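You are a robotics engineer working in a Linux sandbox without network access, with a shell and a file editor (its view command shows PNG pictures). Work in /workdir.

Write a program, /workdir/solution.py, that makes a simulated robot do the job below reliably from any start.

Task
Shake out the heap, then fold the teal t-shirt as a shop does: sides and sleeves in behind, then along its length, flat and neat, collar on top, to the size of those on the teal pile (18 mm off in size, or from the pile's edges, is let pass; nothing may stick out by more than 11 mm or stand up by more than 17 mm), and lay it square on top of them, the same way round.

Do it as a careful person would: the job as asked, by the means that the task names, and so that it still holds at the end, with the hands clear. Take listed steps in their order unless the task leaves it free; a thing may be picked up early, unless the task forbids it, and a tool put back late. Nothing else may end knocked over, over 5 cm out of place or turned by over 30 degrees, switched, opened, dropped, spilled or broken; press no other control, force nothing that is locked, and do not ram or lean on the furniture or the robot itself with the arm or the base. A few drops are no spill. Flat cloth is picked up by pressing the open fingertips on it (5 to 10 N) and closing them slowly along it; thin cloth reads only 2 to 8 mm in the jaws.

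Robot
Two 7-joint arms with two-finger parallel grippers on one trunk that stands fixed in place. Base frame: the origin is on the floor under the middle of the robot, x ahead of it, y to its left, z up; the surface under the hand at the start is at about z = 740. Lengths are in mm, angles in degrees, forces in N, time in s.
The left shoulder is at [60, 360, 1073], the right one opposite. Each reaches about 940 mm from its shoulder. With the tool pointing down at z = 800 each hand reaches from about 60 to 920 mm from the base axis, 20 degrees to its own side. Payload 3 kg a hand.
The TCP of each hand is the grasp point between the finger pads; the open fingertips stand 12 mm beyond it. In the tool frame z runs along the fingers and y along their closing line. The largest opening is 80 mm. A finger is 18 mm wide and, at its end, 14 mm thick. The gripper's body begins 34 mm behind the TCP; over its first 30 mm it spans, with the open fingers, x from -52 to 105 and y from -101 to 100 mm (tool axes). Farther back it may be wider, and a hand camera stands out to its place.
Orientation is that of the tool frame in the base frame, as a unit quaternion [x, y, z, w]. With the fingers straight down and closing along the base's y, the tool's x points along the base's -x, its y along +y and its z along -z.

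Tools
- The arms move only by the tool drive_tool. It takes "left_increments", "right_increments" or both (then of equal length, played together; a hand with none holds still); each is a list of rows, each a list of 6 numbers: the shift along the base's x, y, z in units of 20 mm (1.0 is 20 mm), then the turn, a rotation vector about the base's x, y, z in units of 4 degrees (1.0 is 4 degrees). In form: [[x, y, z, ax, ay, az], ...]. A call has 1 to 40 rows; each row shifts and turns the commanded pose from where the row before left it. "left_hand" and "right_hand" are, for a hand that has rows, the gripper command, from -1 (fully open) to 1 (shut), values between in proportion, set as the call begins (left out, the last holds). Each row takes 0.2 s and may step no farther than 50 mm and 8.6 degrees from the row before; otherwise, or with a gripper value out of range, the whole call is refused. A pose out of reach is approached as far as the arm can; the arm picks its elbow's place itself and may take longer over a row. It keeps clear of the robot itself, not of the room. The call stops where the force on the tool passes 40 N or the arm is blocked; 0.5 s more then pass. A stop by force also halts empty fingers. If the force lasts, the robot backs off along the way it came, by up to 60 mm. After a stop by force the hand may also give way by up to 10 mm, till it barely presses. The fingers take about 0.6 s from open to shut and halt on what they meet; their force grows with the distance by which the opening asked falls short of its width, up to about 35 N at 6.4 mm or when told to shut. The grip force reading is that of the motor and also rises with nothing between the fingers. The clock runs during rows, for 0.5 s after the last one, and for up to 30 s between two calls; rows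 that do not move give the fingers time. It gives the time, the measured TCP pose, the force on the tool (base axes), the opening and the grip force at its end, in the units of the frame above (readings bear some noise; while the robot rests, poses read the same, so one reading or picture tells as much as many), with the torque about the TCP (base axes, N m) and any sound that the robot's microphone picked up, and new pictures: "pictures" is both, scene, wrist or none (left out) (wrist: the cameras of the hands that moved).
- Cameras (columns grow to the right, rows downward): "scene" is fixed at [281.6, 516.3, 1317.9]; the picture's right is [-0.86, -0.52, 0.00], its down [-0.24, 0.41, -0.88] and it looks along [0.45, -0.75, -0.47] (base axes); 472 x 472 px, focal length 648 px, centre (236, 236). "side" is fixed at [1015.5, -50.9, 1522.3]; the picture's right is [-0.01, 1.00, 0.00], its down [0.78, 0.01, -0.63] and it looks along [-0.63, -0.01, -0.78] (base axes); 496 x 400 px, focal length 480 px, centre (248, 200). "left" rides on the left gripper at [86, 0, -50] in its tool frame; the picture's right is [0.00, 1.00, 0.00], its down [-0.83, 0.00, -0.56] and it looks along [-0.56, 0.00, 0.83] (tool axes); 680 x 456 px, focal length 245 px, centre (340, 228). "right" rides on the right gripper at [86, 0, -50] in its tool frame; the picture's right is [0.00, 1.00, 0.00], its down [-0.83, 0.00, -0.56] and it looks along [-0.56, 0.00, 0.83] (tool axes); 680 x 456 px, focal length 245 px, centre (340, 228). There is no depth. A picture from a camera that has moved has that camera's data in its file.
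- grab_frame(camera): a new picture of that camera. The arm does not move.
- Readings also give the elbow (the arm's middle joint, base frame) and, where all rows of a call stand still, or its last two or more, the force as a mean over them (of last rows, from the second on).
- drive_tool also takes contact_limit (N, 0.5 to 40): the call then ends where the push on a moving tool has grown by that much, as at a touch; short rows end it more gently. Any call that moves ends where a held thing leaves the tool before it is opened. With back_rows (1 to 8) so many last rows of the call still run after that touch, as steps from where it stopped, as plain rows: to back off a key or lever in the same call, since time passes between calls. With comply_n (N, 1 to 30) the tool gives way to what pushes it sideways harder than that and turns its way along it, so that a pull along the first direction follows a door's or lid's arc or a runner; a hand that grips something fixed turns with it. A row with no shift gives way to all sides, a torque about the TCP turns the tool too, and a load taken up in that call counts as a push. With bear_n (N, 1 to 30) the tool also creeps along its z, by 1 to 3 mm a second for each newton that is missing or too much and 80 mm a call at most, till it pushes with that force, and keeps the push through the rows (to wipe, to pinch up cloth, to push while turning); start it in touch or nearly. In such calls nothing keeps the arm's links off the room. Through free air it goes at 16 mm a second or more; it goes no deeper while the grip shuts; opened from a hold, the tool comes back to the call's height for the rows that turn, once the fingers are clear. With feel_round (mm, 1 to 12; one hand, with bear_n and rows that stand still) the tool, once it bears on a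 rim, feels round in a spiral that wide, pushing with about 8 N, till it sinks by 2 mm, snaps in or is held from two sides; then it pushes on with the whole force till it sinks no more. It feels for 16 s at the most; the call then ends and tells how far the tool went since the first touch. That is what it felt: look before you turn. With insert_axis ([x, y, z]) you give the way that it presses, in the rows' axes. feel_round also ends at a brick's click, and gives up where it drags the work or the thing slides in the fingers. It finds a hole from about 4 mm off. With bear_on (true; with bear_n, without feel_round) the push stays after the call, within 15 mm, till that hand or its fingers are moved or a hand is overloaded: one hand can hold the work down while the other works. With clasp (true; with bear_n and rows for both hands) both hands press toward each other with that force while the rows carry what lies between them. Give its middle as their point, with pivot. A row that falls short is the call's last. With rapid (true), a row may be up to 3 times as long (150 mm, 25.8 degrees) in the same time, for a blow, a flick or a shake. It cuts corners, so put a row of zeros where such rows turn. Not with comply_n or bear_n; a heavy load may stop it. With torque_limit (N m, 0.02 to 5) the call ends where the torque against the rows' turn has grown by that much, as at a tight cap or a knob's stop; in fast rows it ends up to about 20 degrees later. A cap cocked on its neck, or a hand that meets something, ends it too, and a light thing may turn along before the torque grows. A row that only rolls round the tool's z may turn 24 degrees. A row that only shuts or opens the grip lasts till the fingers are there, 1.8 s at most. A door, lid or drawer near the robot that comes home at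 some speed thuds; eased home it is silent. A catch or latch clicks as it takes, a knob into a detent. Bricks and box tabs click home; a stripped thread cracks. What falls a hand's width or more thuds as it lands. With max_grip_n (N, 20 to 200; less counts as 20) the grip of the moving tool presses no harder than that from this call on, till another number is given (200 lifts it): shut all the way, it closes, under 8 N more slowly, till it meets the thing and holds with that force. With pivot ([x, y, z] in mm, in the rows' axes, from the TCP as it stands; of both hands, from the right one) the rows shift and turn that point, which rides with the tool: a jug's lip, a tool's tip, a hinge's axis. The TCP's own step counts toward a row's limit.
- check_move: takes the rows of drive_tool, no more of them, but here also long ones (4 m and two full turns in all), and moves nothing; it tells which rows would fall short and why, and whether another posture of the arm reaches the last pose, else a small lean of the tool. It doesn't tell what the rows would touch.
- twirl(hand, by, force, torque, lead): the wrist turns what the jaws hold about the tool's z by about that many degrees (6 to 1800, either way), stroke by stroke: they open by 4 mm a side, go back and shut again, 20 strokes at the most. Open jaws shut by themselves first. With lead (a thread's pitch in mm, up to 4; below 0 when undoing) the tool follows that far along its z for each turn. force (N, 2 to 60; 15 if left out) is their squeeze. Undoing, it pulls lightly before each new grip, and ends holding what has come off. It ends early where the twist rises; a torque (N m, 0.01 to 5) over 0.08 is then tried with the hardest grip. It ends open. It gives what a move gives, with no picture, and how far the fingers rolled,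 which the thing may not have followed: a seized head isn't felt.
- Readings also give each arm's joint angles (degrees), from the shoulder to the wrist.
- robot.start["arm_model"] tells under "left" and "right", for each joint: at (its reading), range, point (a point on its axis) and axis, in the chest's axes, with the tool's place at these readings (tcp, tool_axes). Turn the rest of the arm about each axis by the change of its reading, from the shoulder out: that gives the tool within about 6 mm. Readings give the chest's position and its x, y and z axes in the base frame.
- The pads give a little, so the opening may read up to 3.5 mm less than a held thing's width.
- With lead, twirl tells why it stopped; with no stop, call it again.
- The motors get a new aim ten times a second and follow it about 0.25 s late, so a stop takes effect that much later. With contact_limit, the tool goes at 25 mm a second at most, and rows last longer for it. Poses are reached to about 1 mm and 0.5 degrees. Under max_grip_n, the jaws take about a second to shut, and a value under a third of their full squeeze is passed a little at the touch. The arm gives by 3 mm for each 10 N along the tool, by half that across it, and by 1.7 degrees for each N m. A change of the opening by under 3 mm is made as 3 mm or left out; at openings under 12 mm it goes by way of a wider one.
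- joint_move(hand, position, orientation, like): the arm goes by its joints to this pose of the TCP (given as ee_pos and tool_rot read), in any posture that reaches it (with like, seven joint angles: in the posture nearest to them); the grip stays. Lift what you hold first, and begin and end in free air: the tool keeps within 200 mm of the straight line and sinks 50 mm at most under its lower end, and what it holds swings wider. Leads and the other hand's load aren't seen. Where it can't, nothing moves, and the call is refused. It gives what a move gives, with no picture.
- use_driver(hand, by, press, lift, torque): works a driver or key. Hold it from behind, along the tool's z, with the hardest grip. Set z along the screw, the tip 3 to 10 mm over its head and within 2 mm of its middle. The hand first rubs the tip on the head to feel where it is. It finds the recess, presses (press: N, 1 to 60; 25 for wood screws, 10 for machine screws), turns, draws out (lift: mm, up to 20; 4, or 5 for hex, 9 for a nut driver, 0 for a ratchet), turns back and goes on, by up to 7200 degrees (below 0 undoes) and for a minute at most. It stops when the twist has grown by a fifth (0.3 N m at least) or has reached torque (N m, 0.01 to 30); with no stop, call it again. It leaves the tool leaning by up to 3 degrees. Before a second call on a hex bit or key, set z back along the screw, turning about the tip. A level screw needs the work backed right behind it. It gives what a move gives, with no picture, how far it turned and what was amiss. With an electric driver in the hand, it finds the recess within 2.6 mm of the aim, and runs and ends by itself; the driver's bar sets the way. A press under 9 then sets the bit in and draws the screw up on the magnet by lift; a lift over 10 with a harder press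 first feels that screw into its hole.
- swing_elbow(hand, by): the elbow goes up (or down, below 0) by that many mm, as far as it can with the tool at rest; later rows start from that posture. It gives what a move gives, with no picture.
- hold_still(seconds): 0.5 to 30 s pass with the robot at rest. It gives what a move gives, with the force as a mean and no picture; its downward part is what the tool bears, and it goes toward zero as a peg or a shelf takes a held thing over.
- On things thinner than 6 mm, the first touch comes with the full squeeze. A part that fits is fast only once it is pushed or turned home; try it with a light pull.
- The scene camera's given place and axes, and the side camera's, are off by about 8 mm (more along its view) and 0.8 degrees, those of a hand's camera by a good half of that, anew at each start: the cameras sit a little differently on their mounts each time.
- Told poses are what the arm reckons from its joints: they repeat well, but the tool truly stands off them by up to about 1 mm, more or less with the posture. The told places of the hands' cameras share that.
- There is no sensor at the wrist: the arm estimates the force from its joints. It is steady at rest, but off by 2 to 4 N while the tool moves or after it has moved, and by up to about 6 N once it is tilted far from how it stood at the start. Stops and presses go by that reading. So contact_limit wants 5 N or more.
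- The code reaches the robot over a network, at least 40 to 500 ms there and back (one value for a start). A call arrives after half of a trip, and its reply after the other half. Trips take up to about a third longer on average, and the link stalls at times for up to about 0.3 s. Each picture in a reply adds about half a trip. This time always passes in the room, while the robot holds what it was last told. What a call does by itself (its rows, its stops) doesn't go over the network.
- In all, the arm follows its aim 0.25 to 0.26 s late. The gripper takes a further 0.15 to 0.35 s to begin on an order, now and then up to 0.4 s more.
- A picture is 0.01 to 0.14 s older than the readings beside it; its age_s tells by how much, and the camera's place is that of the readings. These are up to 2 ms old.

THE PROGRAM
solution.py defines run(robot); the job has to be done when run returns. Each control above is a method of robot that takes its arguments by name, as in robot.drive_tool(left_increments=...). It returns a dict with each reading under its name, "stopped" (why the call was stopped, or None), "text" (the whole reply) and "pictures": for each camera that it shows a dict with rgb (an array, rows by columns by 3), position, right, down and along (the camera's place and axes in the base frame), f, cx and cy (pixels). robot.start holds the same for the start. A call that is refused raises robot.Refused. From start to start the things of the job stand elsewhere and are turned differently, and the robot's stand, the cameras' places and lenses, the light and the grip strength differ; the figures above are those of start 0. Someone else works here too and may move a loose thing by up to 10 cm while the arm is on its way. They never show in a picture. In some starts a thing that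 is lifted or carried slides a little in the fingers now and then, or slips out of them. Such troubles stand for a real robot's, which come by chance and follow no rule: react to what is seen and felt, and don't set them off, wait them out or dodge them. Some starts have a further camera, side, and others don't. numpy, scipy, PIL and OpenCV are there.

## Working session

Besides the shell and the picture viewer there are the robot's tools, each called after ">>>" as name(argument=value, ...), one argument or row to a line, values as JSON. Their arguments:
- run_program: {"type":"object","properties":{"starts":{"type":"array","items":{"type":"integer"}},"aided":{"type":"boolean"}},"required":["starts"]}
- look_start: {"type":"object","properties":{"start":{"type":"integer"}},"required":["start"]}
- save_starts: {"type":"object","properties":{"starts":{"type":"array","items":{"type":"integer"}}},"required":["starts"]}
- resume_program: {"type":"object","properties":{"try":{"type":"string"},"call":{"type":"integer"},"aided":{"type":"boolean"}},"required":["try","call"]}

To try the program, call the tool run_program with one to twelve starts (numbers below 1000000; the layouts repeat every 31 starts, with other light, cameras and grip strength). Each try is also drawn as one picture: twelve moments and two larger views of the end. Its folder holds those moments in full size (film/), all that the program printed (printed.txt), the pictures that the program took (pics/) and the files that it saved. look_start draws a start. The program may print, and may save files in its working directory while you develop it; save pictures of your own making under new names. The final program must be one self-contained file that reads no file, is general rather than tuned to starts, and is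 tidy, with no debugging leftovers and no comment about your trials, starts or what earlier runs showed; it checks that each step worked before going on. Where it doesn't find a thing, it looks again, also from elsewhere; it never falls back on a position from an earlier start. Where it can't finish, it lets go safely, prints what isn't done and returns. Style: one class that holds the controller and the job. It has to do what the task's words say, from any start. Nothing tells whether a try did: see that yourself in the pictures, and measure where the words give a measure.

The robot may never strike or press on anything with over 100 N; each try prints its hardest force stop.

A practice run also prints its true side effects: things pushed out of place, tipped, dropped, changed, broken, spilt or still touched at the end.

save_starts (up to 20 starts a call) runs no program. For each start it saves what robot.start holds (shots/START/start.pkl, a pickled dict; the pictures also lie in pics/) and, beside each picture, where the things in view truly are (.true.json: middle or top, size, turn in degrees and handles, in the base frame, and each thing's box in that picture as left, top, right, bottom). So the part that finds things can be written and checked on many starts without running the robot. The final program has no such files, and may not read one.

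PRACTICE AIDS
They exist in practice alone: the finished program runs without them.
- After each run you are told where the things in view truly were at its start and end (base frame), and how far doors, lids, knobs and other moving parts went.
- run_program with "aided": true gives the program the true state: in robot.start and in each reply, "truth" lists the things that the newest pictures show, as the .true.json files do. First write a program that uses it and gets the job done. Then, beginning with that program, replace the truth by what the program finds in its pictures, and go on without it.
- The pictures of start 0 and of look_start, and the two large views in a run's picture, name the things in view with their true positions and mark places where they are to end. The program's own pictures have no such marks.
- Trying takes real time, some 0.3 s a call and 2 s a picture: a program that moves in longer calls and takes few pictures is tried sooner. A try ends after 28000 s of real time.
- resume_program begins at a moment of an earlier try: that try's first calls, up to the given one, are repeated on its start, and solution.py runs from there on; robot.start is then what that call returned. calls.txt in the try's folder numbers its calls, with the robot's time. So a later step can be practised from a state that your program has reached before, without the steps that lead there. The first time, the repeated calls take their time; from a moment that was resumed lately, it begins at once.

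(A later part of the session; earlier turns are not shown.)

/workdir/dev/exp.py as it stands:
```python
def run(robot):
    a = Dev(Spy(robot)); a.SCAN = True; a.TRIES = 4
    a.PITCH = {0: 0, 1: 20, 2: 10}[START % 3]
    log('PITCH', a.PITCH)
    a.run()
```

```bash
cd /workdir && ls dev && wc -l dev/core.py dev/arm.py dev/job.py dev/log.py dev/exp.py && cat dev/core.py
```

```text
__pycache__
arm.py
arm_014.py
arm_029.py
build.sh
chain.py
core.py
core_029.py
dry.py
exp.py
exp_014.py
exp_024.py
exp_026.py
exp_030.py
exp_031.py
exp_032.py
exp_033.py
exp_full.py
hmap.py
job.py
job_008.py
job_010.py
job_012.py
job_013.py
job_014.py
job_029.py
kin.py
lib.py
log.py
mont.py
multi.py
snaps.py
t_cal.py
t_fit.py
t_hover.py
t_part.py
t_pile.py
top.py
tops.py
  323 dev/core.py
  132 dev/arm.py
  465 dev/job.py
   97 dev/log.py
    5 dev/exp.py
 1022 total
import itertools

import cv2
import numpy as np
from scipy.optimize import least_squares
from scipy.spatial import cKDTree
from scipy.spatial.transform import Rotation

HANDS = ("left", "right")
DOWN = Rotation.from_quat([0, 1, 0, 0])
UP = np.array([0, 0, 1, 0, 0, 0])
CREASE = 99
TOUCH_DOWN = 122
HALF = np.array([(13, 0), (9, 28), (0, 51), (13, 64), (47, 147), (119, 266), (214, 210), (202, 169),
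                 (478, 170)], float)


def unit(v):
    return np.asarray(v, float) / max(np.linalg.norm(v), 1e-9)


def heading(v):
    return np.degrees(np.arctan2(v[1], v[0]))


def wrapped(degrees):
    return (degrees + 180) % 360 - 180


def ray(degrees):
    return np.array([np.cos(np.radians(degrees)), np.sin(np.radians(degrees))])


def across(v):
    return np.array([-v[1], v[0]])


def rotation(pose):
    lean = Rotation.from_rotvec([pose[5], -pose[4], 0], degrees=True)
    return lean * Rotation.from_euler("z", pose[3], degrees=True) * DOWN


def leaned(point, z, yaw, lean):
    """The leaned pose whose fingers stay in the upright plane that they have at that yaw."""
    tilt = Rotation.from_rotvec([lean[1], -lean[0], 0], degrees=True)
    ridge = tilt.inv().apply(np.cross(np.r_[across(ray(yaw)), 0], tilt.apply([0, 0, 1])))
    return np.r_[point, z, yaw + wrapped(heading(ridge) - yaw), lean]


def require(condition, trouble):
    if not condition:
        raise RuntimeError(trouble)


def place(frame, points):
    """Points of a plane figure, put at frame = (x, y, heading)."""
    axis = ray(frame[2])
    return np.asarray(points, float) @ np.array([axis, across(axis)]) + frame[:2]


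def local(frame, points):
    axis = ray(frame[2])
    return (np.asarray(points, float) - frame[:2]) @ np.array([axis, across(axis)]).T


def encloses(outline, point):
    return cv2.pointPolygonTest(outline.astype("f4"), tuple(float(c) for c in point), False) > 0


def trace(polygon, step=4.0):
    """Evenly spaced points round a polygon, with their outward normals."""
    ring = np.vstack([polygon, polygon[:1]])
    run = np.r_[0, np.cumsum(np.linalg.norm(np.diff(ring, axis=0), axis=1))]
    at = np.linspace(0, run[-1], max(int(run[-1] / step), 8), endpoint=False)
    points = np.c_[np.interp(at, run, ring[:, 0]), np.interp(at, run, ring[:, 1])]
    along = np.roll(points, -1, 0) - np.roll(points, 1, 0)
    along /= np.linalg.norm(along, axis=1, keepdims=True) + 1e-9
    turn = np.sign(cv2.contourArea(points.astype("f4"), oriented=True))
    return points, turn * np.c_[along[:, 1], -along[:, 0]]


def project(cam, points):
    d = np.asarray(points, float) - cam["position"]
    depth = np.maximum(d @ cam["along"], 1e-3)
    return np.stack([cam["cx"] + cam["f"] * (d @ cam["right"]) / depth,
                     cam["cy"] + cam["f"] * (d @ cam["down"]) / depth], -1) - 0.5


class TopView:
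    """A picture redrawn as seen from straight above on a level plane."""

    def __init__(self, cam, z, centre, half=520, step=1.5):
        self.cam, self.z, self.step = cam, z, step
        self.origin = np.asarray(centre, float) - half
        n = int(2 * half / step)
        x, y = np.meshgrid(self.origin[0] + step * np.arange(n), self.origin[1] + step * np.arange(n))
        uv = np.clip(project(cam, np.stack([x, y, np.full_like(x, z)], -1)), -9, 9999).astype("f4")
        self.rgb = cv2.remap(cam["rgb"].astype("f4"), uv[..., 0], uv[..., 1], cv2.INTER_LINEAR)
        self.seen = (uv.min(-1) > 1) & (uv < np.array(cam["rgb"].shape[1::-1]) - 2).all(-1)
        r, g, b = cv2.split(cv2.GaussianBlur(self.rgb, (0, 0), 1.0))
        cold = (g + b) / 2
        self.teal = ((cold - r > 0.08 * (cold + r) + 2) & (g > 1.1 * r) & self.seen).astype("u1")
        self.teal = cv2.morphologyEx(self.teal, cv2.MORPH_OPEN, np.ones((3, 3), "u1"))

    def pixels(self, points):
        return np.round((np.asarray(points) - self.origin) / self.step).astype("i4")

    def fill(self, polygon):
        return cv2.fillPoly(np.zeros_like(self.teal), [self.pixels(polygon)], 1)

    def outlines(self, mask, least=4000):
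        found = cv2.findContours(mask, cv2.RETR_EXTERNAL, cv2.CHAIN_APPROX_NONE)[0]
        found = sorted((c for c in found if cv2.contourArea(c) * self.step ** 2 > least), key=cv2.contourArea)
        return [c[:, 0] * self.step + self.origin for c in found[::-1]]

    def prints(self, least=300):
        """(area, middle) of the light patches that teal cloth surrounds, the largest first."""
        found, tree = cv2.findContours(self.teal, cv2.RETR_CCOMP, cv2.CHAIN_APPROX_NONE)
        patches = []
        for c, link in zip(found, tree[0] if found else []):
            m = cv2.moments(c)
            if link[3] >= 0 and m["m00"] * self.step ** 2 > least:
                inside = cv2.fillPoly(np.zeros_like(self.teal), [c], 1) > 0
                blue = np.median(self.rgb[inside][:, 2])
                red = np.median(self.rgb[inside][:, 0])
                if blue > 0.74 * red and red > 1.3 * np.median(self.rgb[self.teal > 0][:, 0]):
                    patches.append((m["m00"] * self.step ** 2,
                                    np.array([m["m10"], m["m01"]]) / m["m00"] * self.step + self.origin))
        return sorted(patches, key=lambda p: -p[0])


def settle(model, outline, frame, reaches=(25, 15, 10, 7, 7), weights=None):
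    """Slides a model outline onto a seen one; gives the frame and each model point's miss."""
    points, normals = model
    seen, seen_normals = trace(outline, 3.0)
    seen_normals = sum(np.roll(seen_normals, k, 0) for k in (-1, 0, 1)) / 3
    tree = cKDTree(np.c_[seen, 14 * seen_normals])
    frame = np.array(frame, float)
    for reach in list(reaches) + [None]:
        p, n = place(frame, points), place(np.r_[0, 0, frame[2]], normals)
        miss, nearest = tree.query(np.c_[p, 14 * n])
        if reach is None:
            return frame, miss
        w = 1 / (1 + (miss / reach) ** 4) * (1 if weights is None else weights)
        arm = p - frame[:2]
        jacobian = np.c_[n, np.radians(arm[:, 0] * n[:, 1] - arm[:, 1] * n[:, 0])]
        gap = ((seen[nearest] - p) * n).sum(1)
        frame += np.linalg.solve(jacobian.T @ (jacobian * w[:, None]) + 0.05 * np.eye(3), jacobian.T @ (w * gap))


def match(model, outline, headings=range(0, 360, 8), keep=5, cell=6.0):
    """The frame at which most of a model's edge lies on a seen outline, with each point's miss."""
    middle = model[0].mean(0)
    size = 192
    seen, seen_normals = trace(outline)
    origin = seen.mean(0) - cell * size / 2

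    def field(points, normals):
        grid = np.zeros((size, size), complex)
        at = np.round(points / cell).astype(int) % size
        np.add.at(grid, (at[:, 0], at[:, 1]), normals[:, 0] + 1j * normals[:, 1])
        return np.fft.fft2(grid)

    k = np.fft.fftfreq(size)
    target = field(seen - origin, seen_normals) * np.exp(-2 * (np.pi * 1.5) ** 2 * (k[:, None] ** 2 + k ** 2))
    trials = []
    for angle in headings:
        turn = np.r_[0, 0, angle]
        score = np.fft.ifft2(target * field(place(turn, model[0] - middle), place(turn, model[1])).conj()).real
        best = np.unravel_index(score.argmax(), score.shape)
        trials.append((score.max(), np.r_[origin + cell * np.array(best) - place(turn, middle), angle]))
    fits = [settle(model, outline, f) for _, f in sorted(trials, key=lambda t: -t[0])[:keep]]
    return max(fits, key=lambda fit: np.sum(1 / (1 + (fit[1] / 10) ** 4)))


def pattern(near=None, far=None):
    """The shirt's outline, with a side folded in at that distance from the middle."""
    halves = [HALF if c is None else np.vstack([HALF[:4], (np.interp(c, HALF[3:5, 1], HALF[3:5, 0]), c), (HALF[-1, 0], c)])
              for c in (far, near)]
    return np.vstack([halves[0], halves[1][:0:-1] * [1, -1]])


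def part(centre, radius):
    """The stretch of the open shirt's edge round a point."""
    points, normals = trace(pattern())
    near = np.linalg.norm(points - centre, axis=1) < radius
    return points[near], normals[near]


def sleeve(side):
    return part((120, 180 * side), 125)


def corrected(cam, mount):
    """A hand camera's data with its mount's offset (mm) and twist (degrees), in its own axes, put right."""
    axes = np.array([cam["right"], cam["down"], cam["along"]])
    right, down, along = Rotation.from_rotvec(mount[3:6], degrees=True).as_matrix().T @ axes
    return dict(cam, position=cam["position"] + mount[:3] @ axes, right=right, down=down, along=along)


def sight_lines(cam, pixels):
    p = np.asarray(pixels, float) + 0.5
    rays = (cam["along"] + np.outer((p[:, 0] - cam["cx"]) / cam["f"], cam["right"])
            + np.outer((p[:, 1] - cam["cy"]) / cam["f"], cam["down"]))
    return rays / np.linalg.norm(rays, axis=1, keepdims=True)


def calibrate(shots, z, centre):
    """The mounts of the hand cameras at which the sight lines to the same features meet."""
    sift = cv2.SIFT_create(900, contrastThreshold=0.008, enable_precise_upscale=True)
    marks = []
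    for _, cam in shots:
        view = TopView(cam, z + 20, centre, 450, 1.6)
        grey = np.clip(view.rgb.mean(2), 0, 255).astype("u1")
        keys, codes = sift.detectAndCompute(grey, cv2.erode(view.seen.astype("u1"), np.ones((15, 15), "u1")))
        at = np.array([k.pt for k in keys]).reshape(-1, 2) * view.step + view.origin
        marks.append((at, project(cam, np.c_[at, np.full(len(at), view.z)]), codes))
    pairs = []
    for i in range(len(shots)):
        for j in range(i):
            if min(len(marks[i][0]), len(marks[j][0])) < 2:
                continue
            good = np.array([(m.queryIdx, m.trainIdx) for m, n in cv2.BFMatcher().knnMatch(marks[i][2], marks[j][2], 2)
                             if m.distance < 0.8 * n.distance], int).reshape(-1, 2)
            good = good[np.linalg.norm(marks[i][0][good[:, 0]] - marks[j][0][good[:, 1]], axis=1) < 45]
            if len(good):
                pairs.append((i, j, marks[i][1][good[:, 0]], marks[j][1][good[:, 1]]))

    def misses(x):
        cams = [corrected(cam, x.reshape(2, -1)[HANDS.index(hand)]) for hand, cam in shots]
        gaps = [x / np.tile([5, 5, 5, 0.5, 0.5, 0.5], 2)]
        for i, j, a, b in pairs:
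            normal = np.cross(sight_lines(cams[i], a), sight_lines(cams[j], b))
            gaps.append(normal @ (cams[i]["position"] - cams[j]["position"]) / (np.linalg.norm(normal, axis=1) + 0.03))
        return np.concatenate(gaps)

    x = np.zeros(12)
    for scale in (5.0, 1.0):
        x = least_squares(misses, x, loss="cauchy", f_scale=scale, max_nfev=15).x
    return dict(zip(HANDS, x.reshape(2, -1)))


def box(length, width):
    return np.array([(1, 1), (-1, 1), (-1, -1), (1, -1)]) * [length / 2, width / 2]


def square_up(outline, frame, size):
    """Sets each side of a rectangle on the outline; gives its frame, its size and the share of it that was seen."""
    points, normals = trace(outline, 2.0)
    frame, size = np.array(frame, float), np.array(size, float)
    for reach in (30, 18, 10, 8):
        p, n = local(frame, points), local(np.r_[0, 0, frame[2]], normals)
        sides, turns, share = np.array([size / 2, -size / 2]).T, [], []
        for axis in (0, 1):
            for k, sign in enumerate((1, -1)):
                near = ((abs(p[:, axis] - sides[axis, k]) < reach) & (sign * n[:, axis] > 0.6)
                        & (abs(p[:, 1 - axis]) < 0.45 * size[1 - axis]))
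                share.append(min(near.sum() * 2.0 / (0.9 * size[1 - axis]), 1))
                if near.sum() > 15:
                    slope, sides[axis, k] = np.polyfit(p[near, 1 - axis], p[near, axis], 1)
                    turns.append((slope if axis else -slope, p[near, 1 - axis].var() * near.sum()))
        turn = np.average([t for t, _ in turns], weights=[w for _, w in turns]) if turns else 0.0
        frame = np.r_[place(frame, sides.mean(1)), frame[2] + np.degrees(turn)]
        size = sides[:, 0] - sides[:, 1]
    return frame, size, float(np.mean(share))


def find_pile(view, size=(225, 200)):
    """The folded shirt that shows its print, as (frame with its axis toward the collar, size); else None."""
    best = None
    for _, middle in view.prints(4000):
        for outline in view.outlines(view.teal):
            if not encloses(outline, middle):
                continue
            model = trace(box(*size))
            fits = [settle(model, outline, np.r_[middle + 0.175 * size[0] * ray(a), a]) for a in range(0, 360, 15)]
            frame = max(fits, key=lambda fit: np.sum(1 / (1 + (fit[1] / 10) ** 4)))[0]
            found = min((square_up(outline, frame + [0, 0, a], size) for a in (0, 90, 180, 270)),
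                        key=lambda f: np.linalg.norm(local(f[0], middle) + [0.175 * size[0], 0]) - 30 * f[2])
            if best is None or found[2] > best[2]:
                best = found
    if best and best[2] > 0.8:
        return np.r_[best[0][:2], wrapped(best[0][2])], best[1]
    return None


def find_table(views, point):
    """The table's edge between the robot and a point on the table, as a frame whose axis points inward."""
    votes = seen = 0
    for view in views:
        r, _, b = cv2.split(cv2.blur(view.rgb, (3, 3)) + 1)
        warmth = np.log(r / b) + 0.15 * np.log(r)
        cloth = cv2.dilate(view.teal, np.ones((7, 7), "u1")) > 0
        round_point = cv2.circle(np.zeros_like(view.teal), tuple(view.pixels(point)), int(190 / view.step), 1, -1) > 0
        wood = np.percentile(warmth[round_point & view.seen & ~cloth], 65)
        votes = votes + (((warmth > wood - 0.2) | cloth) & view.seen)
        seen = seen + view.seen
    top = cv2.morphologyEx((votes > 0.5 * seen).astype("u1"), cv2.MORPH_OPEN, np.ones((9, 9), "u1"))
    points, _ = trace(views[0].outlines(top)[0])
    best = None
    for angle in np.arange(-80, 80, 0.5):
        depth = points @ ray(angle)
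        facing = (depth < np.asarray(point) @ ray(angle)) & (np.linalg.norm(points - point, axis=1) < 600)
        counts, bins = np.histogram(depth[facing], np.arange(-200, 1000, 3.0))
        counts = np.convolve(counts, [1, 2, 1], "same")
        if best is None or counts.max() > best[0]:
            best = (counts.max(), np.r_[(bins[counts.argmax()] + 1.5) * ray(angle), angle])
    return best[1]


def tips(outline, reach=45):
    """(angle, point, outward direction) of an outline's corners, the sharpest first."""
    points, _ = trace(outline, 3.0)
    k = int(reach / 3)
    found = []
    for i in set(cv2.convexHull(points.astype("f4"), returnPoints=False)[:, 0]):
        a, b = unit(points[i - k] - points[i]), unit(points[(i + k) % len(points)] - points[i])
        found.append((np.degrees(np.arccos(np.clip(a @ b, -1, 1))), points[i], -unit(a + b)))
    kept = []
    for tip in sorted(found, key=lambda t: t[0]):
        if all(np.linalg.norm(tip[1] - t[1]) > 40 for t in kept):
            kept.append(tip)
    return kept
```

```bash
cd /workdir && cat dev/arm.py
```

```text
class ShirtFolder:
    def __init__(self, robot):
        self.robot = robot
        self.read = robot.start
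        chest = np.array(robot.start["chest position"])
        self.shoulder = {h: chest + robot.start["arm_model"][h]["point"][0] for h in HANDS}
        self.aim = {h: self.measured(h, 0.0) for h in HANDS}
        self.mount = {h: np.zeros(6) for h in HANDS}
        self.table_z = 740.0
        self.pile_z = self.table_z + 41
        self.pile = self.edge = self.middle = None
        self.missed = np.zeros(2)
        self.laid = False
        self.drawn = 0.0

    # ---- the arms ----

    def measured(self, hand, near_yaw):
        turn = Rotation.from_quat(self.read[hand + "_tool_rot"])
        z = turn.apply([0, 0, 1])
        pose = np.r_[self.read[hand + "_ee_pos"], 0, unit(z[:2]) * np.degrees(np.arccos(np.clip(-z[2], -1, 1)))]
        yaw = (rotation(pose).inv() * turn).as_rotvec(degrees=True)[2]
        pose[3] = near_yaw + wrapped(-yaw - near_yaw)
        return pose

    def stretch(self, hand, pose):
        """How far the wrist is from the shoulder."""
        lean = np.radians(np.linalg.norm(pose[4:]))
        z = np.r_[np.sin(lean) * unit(pose[4:]), -np.cos(lean)]
        to = pose[:3] - 207 * z - self.shoulder[hand]
        return np.hypot(to @ z, np.linalg.norm(to - (to @ z) * z) - 88)

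    def outward(self, hand, point):
        return unit(np.asarray(point[:2]) - self.shoulder[hand][:2])

    def eased(self, hand, pose):
        """The pose, leaned (and at last drawn in) until the arm reaches it."""
        pose = np.array(pose, float)
        pose[2] = max(pose[2], self.table_z + 10)
        out = self.outward(hand, pose)
        side = 1 if hand == "right" else -1
        pose[3] = heading(out) + side * np.clip(side * (pose[3] - heading(out)), -108, 198)
        while self.stretch(hand, pose) < 235 and pose[4:] @ out > -30:
            pose[4:] -= 0.5 * out
        while self.stretch(hand, pose) > 713:
            if pose[4:] @ out < 60:
                pose[4:] += 0.25 * out
            else:
                pose[:2] -= 2 * out
        return pose

    @staticmethod
    def increments(track):
        track = np.array(track)
        turns = Rotation.concatenate([rotation(p) for p in track])
        return np.c_[np.diff(track[:, :3], axis=0) / 20, (turns[1:] * turns[:-1].inv()).as_rotvec(degrees=True) / 4]

    def drive(self, rows, grip=None, **options):
        arguments = {h + "_increments": r for h, r in rows.items()}
        arguments.update({h + "_hand": float(np.clip(1 - w / 40, -1, 1)) for h, w in (grip or {}).items()})
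        self.read = self.robot.drive_tool(**arguments, **options)
        return self.read

    def tracks(self, paths, speed, rapid):
        """Cuts the hands' paths into equally many rows, each within a row's limits."""
        legs = len(next(iter(paths.values())))
        speeds = np.broadcast_to(speed, legs)
        track = {h: [self.aim[h]] for h in paths}
        for leg in range(legs):
            ends = {h: (track[h][-1], self.eased(h, p[leg])) for h, p in paths.items()}
            count = max(1, *(int(np.ceil(np.linalg.norm((b - a)[:3]) / speeds[leg] - 1e-6)) for a, b in ends.values()))
            while True:
                part = {h: [a] + [self.eased(h, a + (b - a) * (i + 1) / count) for i in range(count)]
                        for h, (a, b) in ends.items()}
                for h in part:
                    gap = self.eased(h, part[h][0]) - part[h][0]
                    part[h][1:] = [p - gap * (1 - (i + 1) / count) for i, p in enumerate(part[h][1:])]
                steps = np.vstack([self.increments(p) for p in part.values()])
                excess = max(np.linalg.norm(steps[:, 3:], axis=1).max() * 4 / 8.4,
                             np.linalg.norm(steps[:, :3], axis=1).max() * 20 / 49.8) / (3 if rapid else 1)
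                if excess <= 1:
                    break
                count = max(count + 1, int(count * min(excess, 2)))
            for h in paths:
                track[h] += part[h][1:]
        return track

    def glide(self, paths, speed=48.0, grip=None, rest=0, rapid=False, pictures="none"):
        """Moves one hand or both, in step, through poses; tells whether they got to the last."""
        track = self.tracks({h: np.atleast_2d(np.array(p, float)) for h, p in paths.items()}, speed, rapid)
        track = {h: t + t[-1:] * rest for h, t in track.items()}
        total = len(next(iter(track.values()))) - 1
        for first in range(0, total, 40):
            last = min(first + 40, total)
            reply = self.drive({h: self.increments(t[first:last + 1]).tolist() for h, t in track.items()}, grip,
                               rapid=rapid, pictures=pictures if last == total else "none")
            cut = bool(reply["stopped"]) or "out of reach" in reply["text"]
            for h in track:
                now = self.measured(h, track[h][last][3] if not cut else self.nearest(track[h][first:last + 1], h)[3])
                self.aim[h] = now if cut or np.linalg.norm((now - track[h][last])[:3]) > 25 else track[h][last]
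            if cut:
                break
        return all(np.linalg.norm(self.aim[h] - t[-1]) < 12 for h, t in track.items())

    def nearest(self, poses, hand):
        return min(poses, key=lambda p: np.linalg.norm(p[:3] - self.read[hand + "_ee_pos"]))

    def swing(self, hand, pose):
        """Takes an empty hand to a pose by its joints, with the elbow outward."""
        side = 1 if hand == "right" else -1
        self.read = self.robot.joint_move(hand=hand, position=pose[:3].tolist(),
                                          orientation=rotation(pose).as_quat().tolist(),
                                          like=[40 * side, 5, -40 * side, 130, 0, 50, float(pose[3])])
        self.aim[hand] = self.measured(hand, pose[3])

    def travel(self, poses, grip=None, pictures="none"):
        """Takes empty hands through free air, by their joints if the straight way is barred."""
        if not self.glide(poses, 100, grip, rest=1, rapid=True, pictures=pictures):
            for h in sorted(poses, key=lambda h: -abs(poses[h][1])):
                self.swing(h, self.eased(h, poses[h]))
            require(self.glide(poses, 100, grip, rest=1, rapid=True, pictures=pictures), "a hand found no way")

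    def reaches(self, paths):
        """Whether the arms can go through these poses, as far as the robot itself is in the way."""
        rows = {h + "_increments": self.increments([self.aim[h], *(self.eased(h, p) for p in path)]).tolist()
                for h, path in paths.items()}
        return "fall short" not in self.robot.check_move(**rows)["text"]

    def moved(self, hand, dz):
        return self.aim[hand] + dz * UP
```

```bash
cd /workdir && cat dev/job.py
```

```text
    # ---- hands on cloth ----

    def touching(self, hand, point, yaw):
        """The pose in which both fingertips touch the table at a point, leaned as far as the reach asks."""
        camera = ray(yaw + 180)
        out = camera @ self.outward(hand, point)
        way = np.sign(out) * camera
        for lean in range(int(min(32 if out > 0 else 15, 7 + 30 * abs(out))) + 1):
            sin, cos = np.sin(np.radians(lean)), np.cos(np.radians(lean))
            pose = np.r_[np.asarray(point) - 12 * sin * way, self.table_z + 12 * cos + 6 * sin, yaw, lean * way]
            if 236 < self.stretch(hand, pose) < 711:
                return pose
        return None

    def grip_pose(self, hand, point, closing, slack):
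        """A touching pose that closes along a heading, give or take a slack; None if out of reach."""
        azimuth = heading(self.outward(hand, point))
        side = 1 if hand == "right" else -1
        for off in sorted(np.arange(-slack, slack + 1, 5), key=abs):
            pose = self.touching(hand, point, azimuth + side * ((side * (closing + off - 90 - azimuth) - 22) % 180 + 22))
            if pose is not None:
                return pose
        return None

    def holding(self, *hands):
        return all(0.9 < self.read[h + "_width"] < 25 for h in hands)

    def pinch(self, poses, opening, thick=3.0, force=7):
        """Presses the open fingertips on the cloth and closes them."""
        require(all(p is not None for p in poses.values()), "the cloth lies out of reach")
        grip = {h: opening for h in poses}
        if any(self.aim[h][2] < p[2] + 110 for h, p in poses.items()):
            self.glide({h: self.moved(h, max(p[2] + 110 - self.aim[h][2], 0)) for h, p in poses.items()}, grip=grip)
        if not self.glide({h: [p + 90 * UP, p + (thick + 25) * UP] for h, p in poses.items()}, (90, 35), grip, 1, True):
            self.travel({h: p + 90 * UP for h, p in poses.items()}, grip)
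        require(self.glide({h: p + thick * UP for h, p in poses.items()}, 13), "a hand did not get to the cloth")
        still, shut = {h: [[0] * 6] for h in poses}, {h: 0 for h in poses}
        if self.drive(still, shut, bear_n=force)["stopped"]:
            for _ in range(3):
                if not self.drive(still, shut)["stopped"]:
                    break
            force = 0
        for h in poses:
            self.aim[h] = self.measured(h, self.aim[h][3]) - 0.3 * force * UP
        require(self.holding(*poses), "a pinch came up empty")

    def carry(self, paths, *pace, **options):
        """Moves hands that hold the cloth."""
        arrived = self.glide(paths, *pace, **options)
        require(self.holding(*paths), "the cloth slipped out of a hand")
        require(arrived, "an arm was stopped on its way")

    def shake(self, hands, times):
        self.carry({h: [self.moved(h, -self.SHAKE), self.aim[h]] * times for h in hands}, 130, rapid=True)

    def let_go(self, hands, opening, rise=90):
        self.drive({h: [[0] * 6] for h in hands}, {h: opening for h in hands})
        self.glide({h: self.moved(h, rise) for h in hands}, 45)

    def withdraw(self, hands):
        """Takes empty hands away from each other, then out to their sides."""
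        for h in hands:
            apart = (self.aim[h] - self.aim[HANDS[h == "left"]])[:2]
            if np.linalg.norm(apart) < 280:
                self.glide({h: self.aim[h] + np.r_[70 * unit(apart), 40, 0, 0, 0]}, 30)
        for h in sorted(hands, reverse=True):
            self.swing(h, self.park(h))

    def put_down(self):
        """Lays what is still held on the table, and takes both hands away."""
        last = [h for h in HANDS if self.holding(h) and self.aim[h][2] > self.table_z + 45][:1]
        others = [h for h in HANDS if h not in last]
        self.let_go(others, 70, 100)
        self.withdraw(others)
        for h in last:
            first, end = (150, 380) if h == "left" else (280, 30)
            self.glide({h: [np.r_[self.aim[h][:2], self.table_z + 520, self.aim[h][3], 0, 0],
                            np.r_[self.at(self.line, self.start + first, 480), self.aim[h][3], 0, 0],
                            np.r_[self.at(self.line, self.start + end, 30), self.aim[h][3], 0, 0]]})
            self.middle = self.at(self.line, self.start + 200)
            self.let_go([h], 70, 120)
            self.withdraw([h])

    # ---- looking ----

    def camera(self, hand):
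        return corrected(self.read["pictures"][hand], self.mount[hand])

    @staticmethod
    def park(hand):
        side = 1 if hand == "left" else -1
        return np.array([500, side * 400, 1020, -side * 130, 0, 0], float)

    def overhead(self, hand, point, height):
        """The pose that puts a hand's camera above a point, looking down."""
        azimuth = heading(self.outward(hand, point))
        yaw = np.clip(-180, azimuth - 200, azimuth - 150) if hand == "left" else np.clip(180, azimuth + 150, azimuth + 200)
        way = ray(yaw + 180)
        return np.r_[np.asarray(point) - 75 * way, self.table_z + height - 88, yaw, 34 * way]

    def look(self, hand, point, height, z=4, park=True):
        poses = {hand: self.overhead(hand, point, height)}
        if park:
            other = HANDS[hand == "left"]
            poses[other] = self.park(other)
        self.travel(poses, {h: 80 for h in poses}, "wrist")
        self.view = TopView(self.camera(hand), self.table_z + z, point)
        return self.view

    def see_pile(self, z=30):
        """Finds the top shirt of the pile from above, looking from several places if need be."""
        first = np.array([620, -260]) if self.pile is None else self.pile[:2]
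        for shift in ((0, 0), (-60, 120), (-60, -140), (90, 0)):
            found = find_pile(self.look("right", first + shift, 470, z))
            if found:
                self.pile, self.pile_size = found
                return True
        return False

    def shirt_outline(self, view):
        """The outline of the teal cloth that is not the pile, or None."""
        corners = place(self.pile, box(*(self.pile_size + 36)))
        eye = view.cam["position"]
        shadow = [eye[:2] + (corners - eye[:2]) * (eye[2] - view.z) / (eye[2] - z) for z in (self.table_z, self.pile_z)]
        hull = cv2.convexHull(np.vstack(shadow).astype("f4"))[:, 0]
        found = view.outlines(view.teal & (1 - view.fill(hull)), 9000)
        return found[0] if found else None

    def survey(self):
        """Calibrates the hand cameras, and finds the pile, the heap and the table's edge."""
        shots = []
        for left, right in (([560, 250, 1200, 0, -12, 0], [540, -250, 1200, 0, -12, 0]),
                            ([600, 200, 1180, -90, 0, 15], [600, -200, 1180, 90, 0, -15]),
                            ([640, 130, 1000, -180, 20, -15], [600, -220, 1000, 175, 20, 0]),
                            ([600, 200, 1200, -180, 30, 0], [560, -220, 1200, 175, 30, 0])):
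            self.travel({"left": np.array(left), "right": np.array(right)}, pictures="wrist")
            shots += [(h, self.read["pictures"][h]) for h in HANDS]
        self.mount = calibrate(shots, self.table_z, (650, -50))
        cams = [corrected(cam, self.mount[h]) for h, cam in shots]
        require(self.see_pile(), "the pile is not in sight")
        outlines = (self.shirt_outline(TopView(cam, self.table_z + 10, (650, 0))) for cam in cams[::-2] + cams[-2::-2])
        self.middle = next((outline.mean(0) for outline in outlines if outline is not None), self.pile[:2])
        self.edge = find_table([TopView(c, self.table_z, (600, 50), 600, 4) for c in cams[:4] + cams[6:]], self.middle)

    def see_shirt(self, model, point, height, park=True):
        """Fits a model edge to the shirt; gives the share of it that fits."""
        view = self.look("left", point, height, park=park)
        self.outline = self.shirt_outline(view)
        require(self.outline is not None, "the shirt is not where it was laid")
        self.model, self.middle = model, self.outline.mean(0)
        self.frame, miss = match(model, self.outline)
        self.face_up = any(encloses(self.outline, middle) for _, middle in view.prints())
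        return np.mean(miss < 10)

    def spot(self, point, within=130):
        """Where a point of the pattern lies, going by the part of the outline round it; also the heading there."""
        weights = np.exp(-(np.linalg.norm(self.model[0] - point, axis=1) / within) ** 2) + 0.004
        frame = settle(self.model, self.outline, self.frame, (30, 20, 12, 8, 8), weights)[0]
        return place(frame, point), frame[2]

    def side_line(self, v):
        """The frame of the straight line through a folded side."""
        p = local(self.frame, trace(self.outline, 3.0)[0])
        p = p[(abs(p[:, 1] - v) < 45) & (p[:, 0] > 60) & (p[:, 0] < 450)]
        slope, offset = np.polyfit(p[:, 0], p[:, 1], 1)
        return np.r_[place(self.frame, (0, offset)), self.frame[2] + np.degrees(np.arctan(slope))]

    # ---- shaking out ----

    def at(self, depth, side, z=None):
        """A place given by its depth from the table's edge and its way along that edge."""
        p = place(self.edge, (depth, side))
        return p if z is None else np.r_[p, self.table_z + z]

    def plan(self):
        self.near = self.edge[:2] @ ray(self.edge[2])
        pile_side = local(self.edge, place(self.pile, box(*self.pile_size)))[:, 1].max()
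        self.hem_side = max(pile_side + 55, -130)
        self.depth = max(200, 600 - self.near)
        self.line = self.depth - 50
        self.start = max(self.hem_side + 110, 30)
        self.work = np.r_[self.at(np.clip(285, 560 - self.near, 675 - self.near), self.hem_side + 478), self.edge[2] - 90]
        self.strip = np.r_[self.at(max(14, 372 - self.near) + CREASE, max(pile_side + 38, -130) + 478), self.edge[2] - 90]

    def take_from_pile(self):
        pose = self.grip_pose("right", place(self.pile, (50, -40)), self.pile[2], 90)
        self.laid = False
        self.pinch({"right": pose if pose is None else pose + (self.pile_z - self.table_z) * UP}, 80, 22)
        self.put_down()

    def take_corner(self):
        """Pinches the shirt with the left hand: by a shoulder if one lies open, else by the clearest corner."""
        for point, height in ((self.middle, 400), (place(self.work, (240, 0)), 560), (self.pile[:2] + (0, 150), 560)):
            outline = self.shirt_outline(self.look("left", point, height, z=8))
            if outline is not None:
                break
        self.laid = outline is None
        require(not self.laid, "the shirt is not in sight on the table")
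        self.middle = outline.mean(0)
        grips = []
        for model, point, closing in ((sleeve(1), (64, 143), 59), (sleeve(-1), (64, -143), -59),
                                      (part(HALF[-1], 150), (462, 154), -45)):
            frame, miss = match(model, outline)
            if np.mean(miss < 8) > 0.84:
                grips.append((place(frame, point), frame[2] + closing, 50))
        grips += [(tip - 22 * way, heading(way) + 90, 80) for _, tip, way in tips(outline)]
        grips = [(self.grip_pose("left", point, closing, 30), opening, point) for point, closing, opening in grips
                 if local(self.edge, point)[0] > 15 and np.linalg.norm(point - self.missed) > 30]
        pose, opening, self.missed = next((g for g in grips if g[0] is not None), (None, 0, self.middle))
        self.pinch({"left": pose}, opening)
        self.missed = np.zeros(2)

    def lay_diagonal(self):
        """Shakes the shirt out by one corner, takes the corner that hangs lowest too, and lays it down by both."""
        yaw, line, start = np.clip(self.aim["left"][3], -150, -40), self.line, self.start
        self.carry({"left": [self.moved("left", 150), np.r_[self.at(line, start + 50, 560), yaw, 0, 0]]}, 70, rapid=True)
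        self.shake(["left"], 2)
        self.carry({"left": [np.r_[self.at(line, start, 490), yaw, 0, 0], np.r_[self.at(line, start + 490, 60), yaw, 0, 0]]})
        outline = self.shirt_outline(self.look("right", self.at(line, start + 70), 330, park=False))
        require(outline is not None, "the shirt's tail is not in sight")
        self.middle = outline.mean(0)
        tip = outline[np.argmax(np.linalg.norm(outline - self.aim["left"][:2], axis=1))]
        way = unit(tip - outline[np.linalg.norm(outline - tip, axis=1) < 45].mean(0))
        require(np.linalg.norm(tip - self.aim["left"][:2]) > 300, "the shirt did not fall open")
        self.pinch({"right": self.grip_pose("right", tip - 18 * way, heading(way) + 90, 45)}, 64)
        span = min(np.linalg.norm(self.aim["left"][:2] - self.aim["right"][:2]) + 55, 490)
        sides = {"right": self.hem_side + 10, "left": self.hem_side + 10 + span}
        end = self.depth - 150

        def pose(h, depth, z, slack=0):
            return np.r_[self.at(depth, sides[h] - (slack if h == "left" else 0), z), self.aim[h][3], 0, 0]

        self.carry({h: [self.moved(h, 90), pose(h, line + 50, 440)] for h in HANDS}, 60, rapid=True)
        self.shake(HANDS, 2)
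        self.carry({h: [pose(h, min(end + 370, 850 - self.near), 350), pose(h, end + 30, 40), pose(h, end, 22, 15)]
                    for h in HANDS})
        self.let_go(["left"], 70)

    def lay(self, ends, way, height, tension, shakes=0, lead=0):
        """Lifts what the hands hold, and lays it down in a direction until they stand at their ends (x, y, yaw)."""
        middle = np.mean([end[:2] for end in ends.values()], axis=0)

        def pose(h, back, z, pull):
            p = ends[h][:2] + unit(ends[h][:2] - middle) * pull / 2
            return np.r_[p - back * way, self.table_z + z, ends[h][2], 0, 0]

        run = height - 8 + lead
        self.carry({h: [self.moved(h, 25), pose(h, run, height + 30 * bool(shakes), tension)] for h in HANDS},
                   (25, 48), rest=0 if shakes else 3)
        if shakes:
            self.shake(HANDS, shakes)
        self.carry({h: [pose(h, run * 0.4 + 8, height * 0.4 + 13, tension), pose(h, 22, 30, tension), pose(h, 14, 22, 0)]
                    for h in HANDS}, (42, 30, 14))

    def spread(self, side):
        """Takes shoulder and hem of one side, shakes the shirt and lays that side down last, farthest away."""
        held = {"left": np.array([60, 128]), "right": np.array([462, 158])}
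        self.pinch({h: self.grip_pose(h, self.spot(held[h] * [1, side])[0], self.frame[2] + 90, 90)
                    for h in HANDS if not self.holding(h)}, 44)
        turn = wrapped(self.work[2] - self.frame[2])
        ends = {h: np.r_[place(self.work, held[h]), self.aim[h][3] + turn] for h in HANDS}
        self.carry({h: self.moved(h, 95) for h in HANDS})
        self.lay(ends, across(ray(self.work[2])), 420, 14, 2, 25)
        self.let_go(HANDS, 50)
        require(self.see_shirt(trace(pattern()), place(self.work, (240, 0)), 520) > 0.42
                and abs(wrapped(self.frame[2] - self.work[2])) < 30, "the shirt does not lie flat")

    def shake_out(self):
        self.take_corner()
        self.lay_diagonal()
        require(self.see_shirt(sleeve(1), self.at(self.depth, self.hem_side + 280), 520, park=False) > 0.85
                and np.linalg.norm(local(self.frame, self.aim["right"][:2]) - (462, 158)) < 80,
                "the hands did not hold a sleeve and the hem")
        self.spread(1)
        if not self.face_up:
            self.spread(-1)
            require(self.face_up, "the shirt does not lie face up")

    # ---- folding ----

    def fold_near_side(self):
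        held = {"left": (46, -CREASE), "right": (464, -CREASE)}
        spots = {h: self.spot(held[h]) for h in HANDS}
        self.pinch({h: self.grip_pose(h, point, turn + 90, 20) for h, (point, turn) in spots.items()}, 44)
        ends = {h: np.r_[place(self.strip, held[h]), self.aim[h][3] + wrapped(self.strip[2] - spots[h][1])] for h in HANDS}
        self.lay(ends, -across(ray(self.strip[2])), 385, 20, 1, 30)
        self.let_go(HANDS, 34, 70)
        require(self.see_shirt(trace(pattern(CREASE)), place(self.strip, (240, 0)), 470) > 0.8 and self.face_up,
                "the first side did not fold in cleanly")

    def fold_far_side(self):
        line = self.side_line(-CREASE)
        points = {h: place(line, (local(line, self.spot((u, CREASE))[0])[0], 2 * CREASE)) for h, u in zip(HANDS, (46, 464))}
        way = across(ray(line[2]))
        self.pinch({h: self.grip_pose(h, points[h], heading(way), 20) for h in HANDS}, 44)
        self.lay({h: np.r_[points[h], self.aim[h][3]] for h in HANDS}, way, 191, 20)
        self.let_go(HANDS, 34, 70)

    def pair(self, frame, half, z, roll=0, pitch=0):
        """Both hands to either side of a frame's axis, leaned inward, and leaned so that they reach and have room."""
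        points = dict(zip(HANDS, place(frame, [(0, half), (0, -half)])))
        axes = np.r_[0, 0, frame[2]]
        lean, out = np.array([pitch, -roll], float), local(axes, self.outward("left", points["left"]))
        while np.linalg.norm(lean) < 66 and self.stretch("left", np.r_[points["left"], z, 0, place(axes, lean)]) > 711:
            lean += 0.5 * unit(75 * out - lean)
        leans = dict(zip(HANDS, place(axes, [lean, lean * [1, -1]])))
        aside = ray(heading(self.outward("right", points["right"])) + self.aside)
        gap = (points["left"] - points["right"] - 3.5 * (leans["left"] - leans["right"])) @ aside
        leans["left"] -= min(max(self.room - gap, 0) / 3.5, 45) * aside
        return {h: leaned(points[h], z, frame[2] + turn, leans[h]) for h, turn in zip(HANDS, (-90, 90))}

    def follow(self, steps, *pace, **options):
        """Carries the cloth with both hands close together, with more room between the wrists where they meet."""
        while True:
            poses = [self.pair(*step) for step in steps]
            arrived = self.glide({h: [p[h] for p in poses] for h in HANDS}, *pace, **options)
            require(self.holding(*HANDS), "the cloth slipped out of a hand")
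            if arrived:
                return
            require(self.room < 300, "an arm was stopped on its way")
            self.room += 25
            gone = np.argmin([np.linalg.norm((p["right"] - self.aim["right"])[:3]) for p in poses])
            steps, pace = steps[gone:], (30,)

    def take_middle(self):
        """Pinches both edges of the strip where it is to be folded; gives the frame there, heading to the collar."""
        self.withdraw(HANDS)
        require(self.see_shirt(trace(pattern(CREASE, CREASE)), place(self.strip, (240, 0)), 450) > 0.85 and self.face_up,
                "the second side did not fold in cleanly")
        axis = (self.side_line(-CREASE) + self.side_line(CREASE)) / 2
        p = local(axis, self.outline)
        u = (p[:, 0].min() + np.median(p[(p[:, 0] > p[:, 0].max() - 30) & (abs(p[:, 1]) < 80), 0])) / 2 - self.SHIFT
        v = p[abs(p[:, 0] - u) < 20, 1]
        frame, half = np.r_[place(axis, (u, (v.max() + v.min()) / 2)), wrapped(axis[2] + 180)], np.ptp(v) / 2 - self.INSET
        points = dict(zip(HANDS, place(frame, [(0, half), (0, -half)])))
        poses = {h: self.touching(h, points[h], frame[2] + turn) for h, turn in zip(HANDS, (-90, 90))}
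        require(all(p is not None for p in poses.values()), "the strip lies out of reach")
        self.swing("left", self.eased("left", poses["left"] + 140 * UP))
        self.pinch({"left": poses["left"]}, 76, 8, 9)
        tight = poses["right"] + np.r_[10 * unit(points["left"] - points["right"]), 0, 0, 0, 0]
        for self.room, self.aside in itertools.product((225, 250, 275, 300), (78, 100, 55)):
            aside = self.pair(frame, half, self.table_z + 52)["left"]
            if self.reaches({"left": [aside] * 3, "right": [self.aim["right"], tight + 90 * UP, tight]}):
                break
        self.carry({"left": [self.moved("left", 15), aside]}, 25)
        self.pinch({"right": poses["right"]}, 76, 8, 9)
        self.carry({"right": self.moved("right", 25)}, 25)
        return frame, half

    def over_pile(self, u, v=0):
        return np.r_[place(self.pile, (u, v)), self.pile[2]]

    def fold_onto_pile(self):
        """Lifts the strip by its middle, so that it folds in two, and lays it on the pile from the far end."""
        frame, half = self.take_middle()
        z, top, span, roll, pitch = self.table_z, self.pile_z, self.SPAN, self.ROLL, self.PITCH
        clear = frame + np.r_[60 * unit((600, 0) - frame[:2]), -8]
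        beside = self.over_pile(20, 200)
        self.follow([(frame, half, z + 60), ((frame + clear) / 2, span + 10, z + 180, 12), (clear, span + 5, z + 290, roll)]
                    + [(clear + (beside - clear) * share, span, top + 275, roll) for share in (0.33, 0.66, 1)]
                    + [(self.over_pile(TOUCH_DOWN), span, top + 275, roll)], 32, rest=3)
        self.room = 200
        self.follow([(self.over_pile(TOUCH_DOWN), span, top + 235, roll), (self.over_pile(-3), span, top + 112, roll, pitch / 2),
                     (self.over_pile(-81), span, top + 46, roll, pitch), (self.over_pile(-91), half, top + 30, 0, pitch)],
                    (42, 42, 30, 14))
        self.laid = True
        self.let_go(HANDS, 44, 80)
        self.withdraw(HANDS)

    # ---- at the pile ----

    def pressing(self, u, v):
        pose = self.touching("right", place(self.pile, (u, v)), self.pile[2] + 180)
        require(pose is not None, "the pile lies out of reach")
        return pose + (self.pile_z - self.table_z) * UP

    def shortfall(self, margin):
        """How far the pile must come for the left hand to reach over its far end."""
        hand = place(self.pile, (TOUCH_DOWN + margin, 60))
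        for shift in range(0, 300, 5):
            point = hand - shift * ray(self.edge[2])
            if self.stretch("left", np.r_[point, self.pile_z + 240, 0, 64 * self.outward("left", point)]) < 712:
                break
        return shift

    def draw_pile_near(self):
        """Finds the pile again and, if it is too far for the left hand, slides it nearer."""
        require(self.see_pile(), "the pile is not in sight")
        way = ray(self.edge[2])
        for _ in range(4):
            if self.shortfall(0) == 0:
                return
            before, pose = self.pile[:2], self.pressing(-15, 0)
            self.travel({"right": pose + 50 * UP}, {"right": 80})
            self.glide({"right": pose + 3 * UP}, 15)
            self.drive({"right": [[0] * 6] * 6}, bear_n=16)
            self.aim["right"] = self.measured("right", pose[3]) - 4.8 * UP
            self.glide({"right": self.aim["right"] - np.r_[self.shortfall(20) * way, 0, 0, 0, 0]}, 12)
            self.glide({"right": self.moved("right", 90)}, 30)
            require(self.see_pile(), "the pile is not in sight")
            self.drawn += (before - self.pile[:2]) @ way
        require(self.shortfall(-15) == 0, "the pile lies out of reach")

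    def push_pile_back(self):
        """Pushes the pile by its lowest shirt to where it stood before it was drawn near."""
        for _ in range(3):
            if self.drawn < 25:
                return
            before, way = self.pile[:2].copy(), ray(self.edge[2])
            lean = 28 * ray(self.pile[2])
            behind, touch, end = (np.r_[place(self.pile, (u, 0)) + go * way, self.table_z + 23, self.pile[2] + 180, lean]
                                  for u, go in ((-152, 0), (-122, 0), (-122, self.drawn - 8)))
            self.travel({"right": behind + 100 * UP}, {"right": 80})
            self.glide({"right": [behind, touch, end]}, (25, 10, 12))
            back = self.aim["right"] - np.r_[30 * ray(self.pile[2]), 0, 0, 0, 0]
            self.glide({"right": [back, back + 110 * UP]}, 30)
            self.pile[:2] = before + self.drawn / 2 * way
            if not self.see_pile(30 + 20 * self.laid):
                break
            self.drawn -= (self.pile[:2] - before) @ way

    def pat(self):
        path = [self.pressing(u, v) + dz * UP for u, v in self.PATS for dz in (42, 7, 7, 42)]
        self.travel({"right": path[0] + 30 * UP}, {"right": 80})
        self.glide({"right": path}, (45, 18, 18, 42) * (len(path) // 4))

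    def check_stack(self):
        view = self.look("right", self.pile[:2], 430, z=52)
        self.outline = next((o for o in view.outlines(view.teal) if encloses(o, self.pile[:2])), None)
        require(self.outline is not None, "the shirt is not on the pile")
        overhang = abs(local(self.pile, self.outline)).max(0) - self.pile_size / 2 - (11, 7)
        offsets = [np.linalg.norm(local(self.pile, middle) - (-39, 0)) for _, middle in view.prints(4000)]
        require(overhang.max() < 17 and min(offsets, default=99) < 20, "the shirt does not lie square on the pile")

    SHIFT, INSET, SPAN, PITCH, ROLL, SHAKE, TRIES = 11, 18, 60, 10, 17, 115, 8
    PATS = ((55, 24), (55, -24), (0, -24), (0, 24), (-55, 24), (-55, -24), (-103, -24), (-103, 24))

    def attempt(self, again):
        if again:
            self.put_down()
        if self.edge is None:
            self.survey()
        elif self.laid:
            self.take_from_pile()
            self.see_pile()
        self.plan()
        self.shake_out()
        self.fold_near_side()
        self.fold_far_side()
        self.draw_pile_near()
        self.fold_onto_pile()
        self.pat()
        self.check_stack()

    def run(self):
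        for count in range(self.TRIES):
            try:
                self.attempt(count > 0)
                break
            except (RuntimeError, self.robot.Refused) as trouble:
                print(f"Setback: {trouble}.")
        else:
            print("Not done: the shirt does not lie folded on the pile.")
        self.push_pile_back()
```

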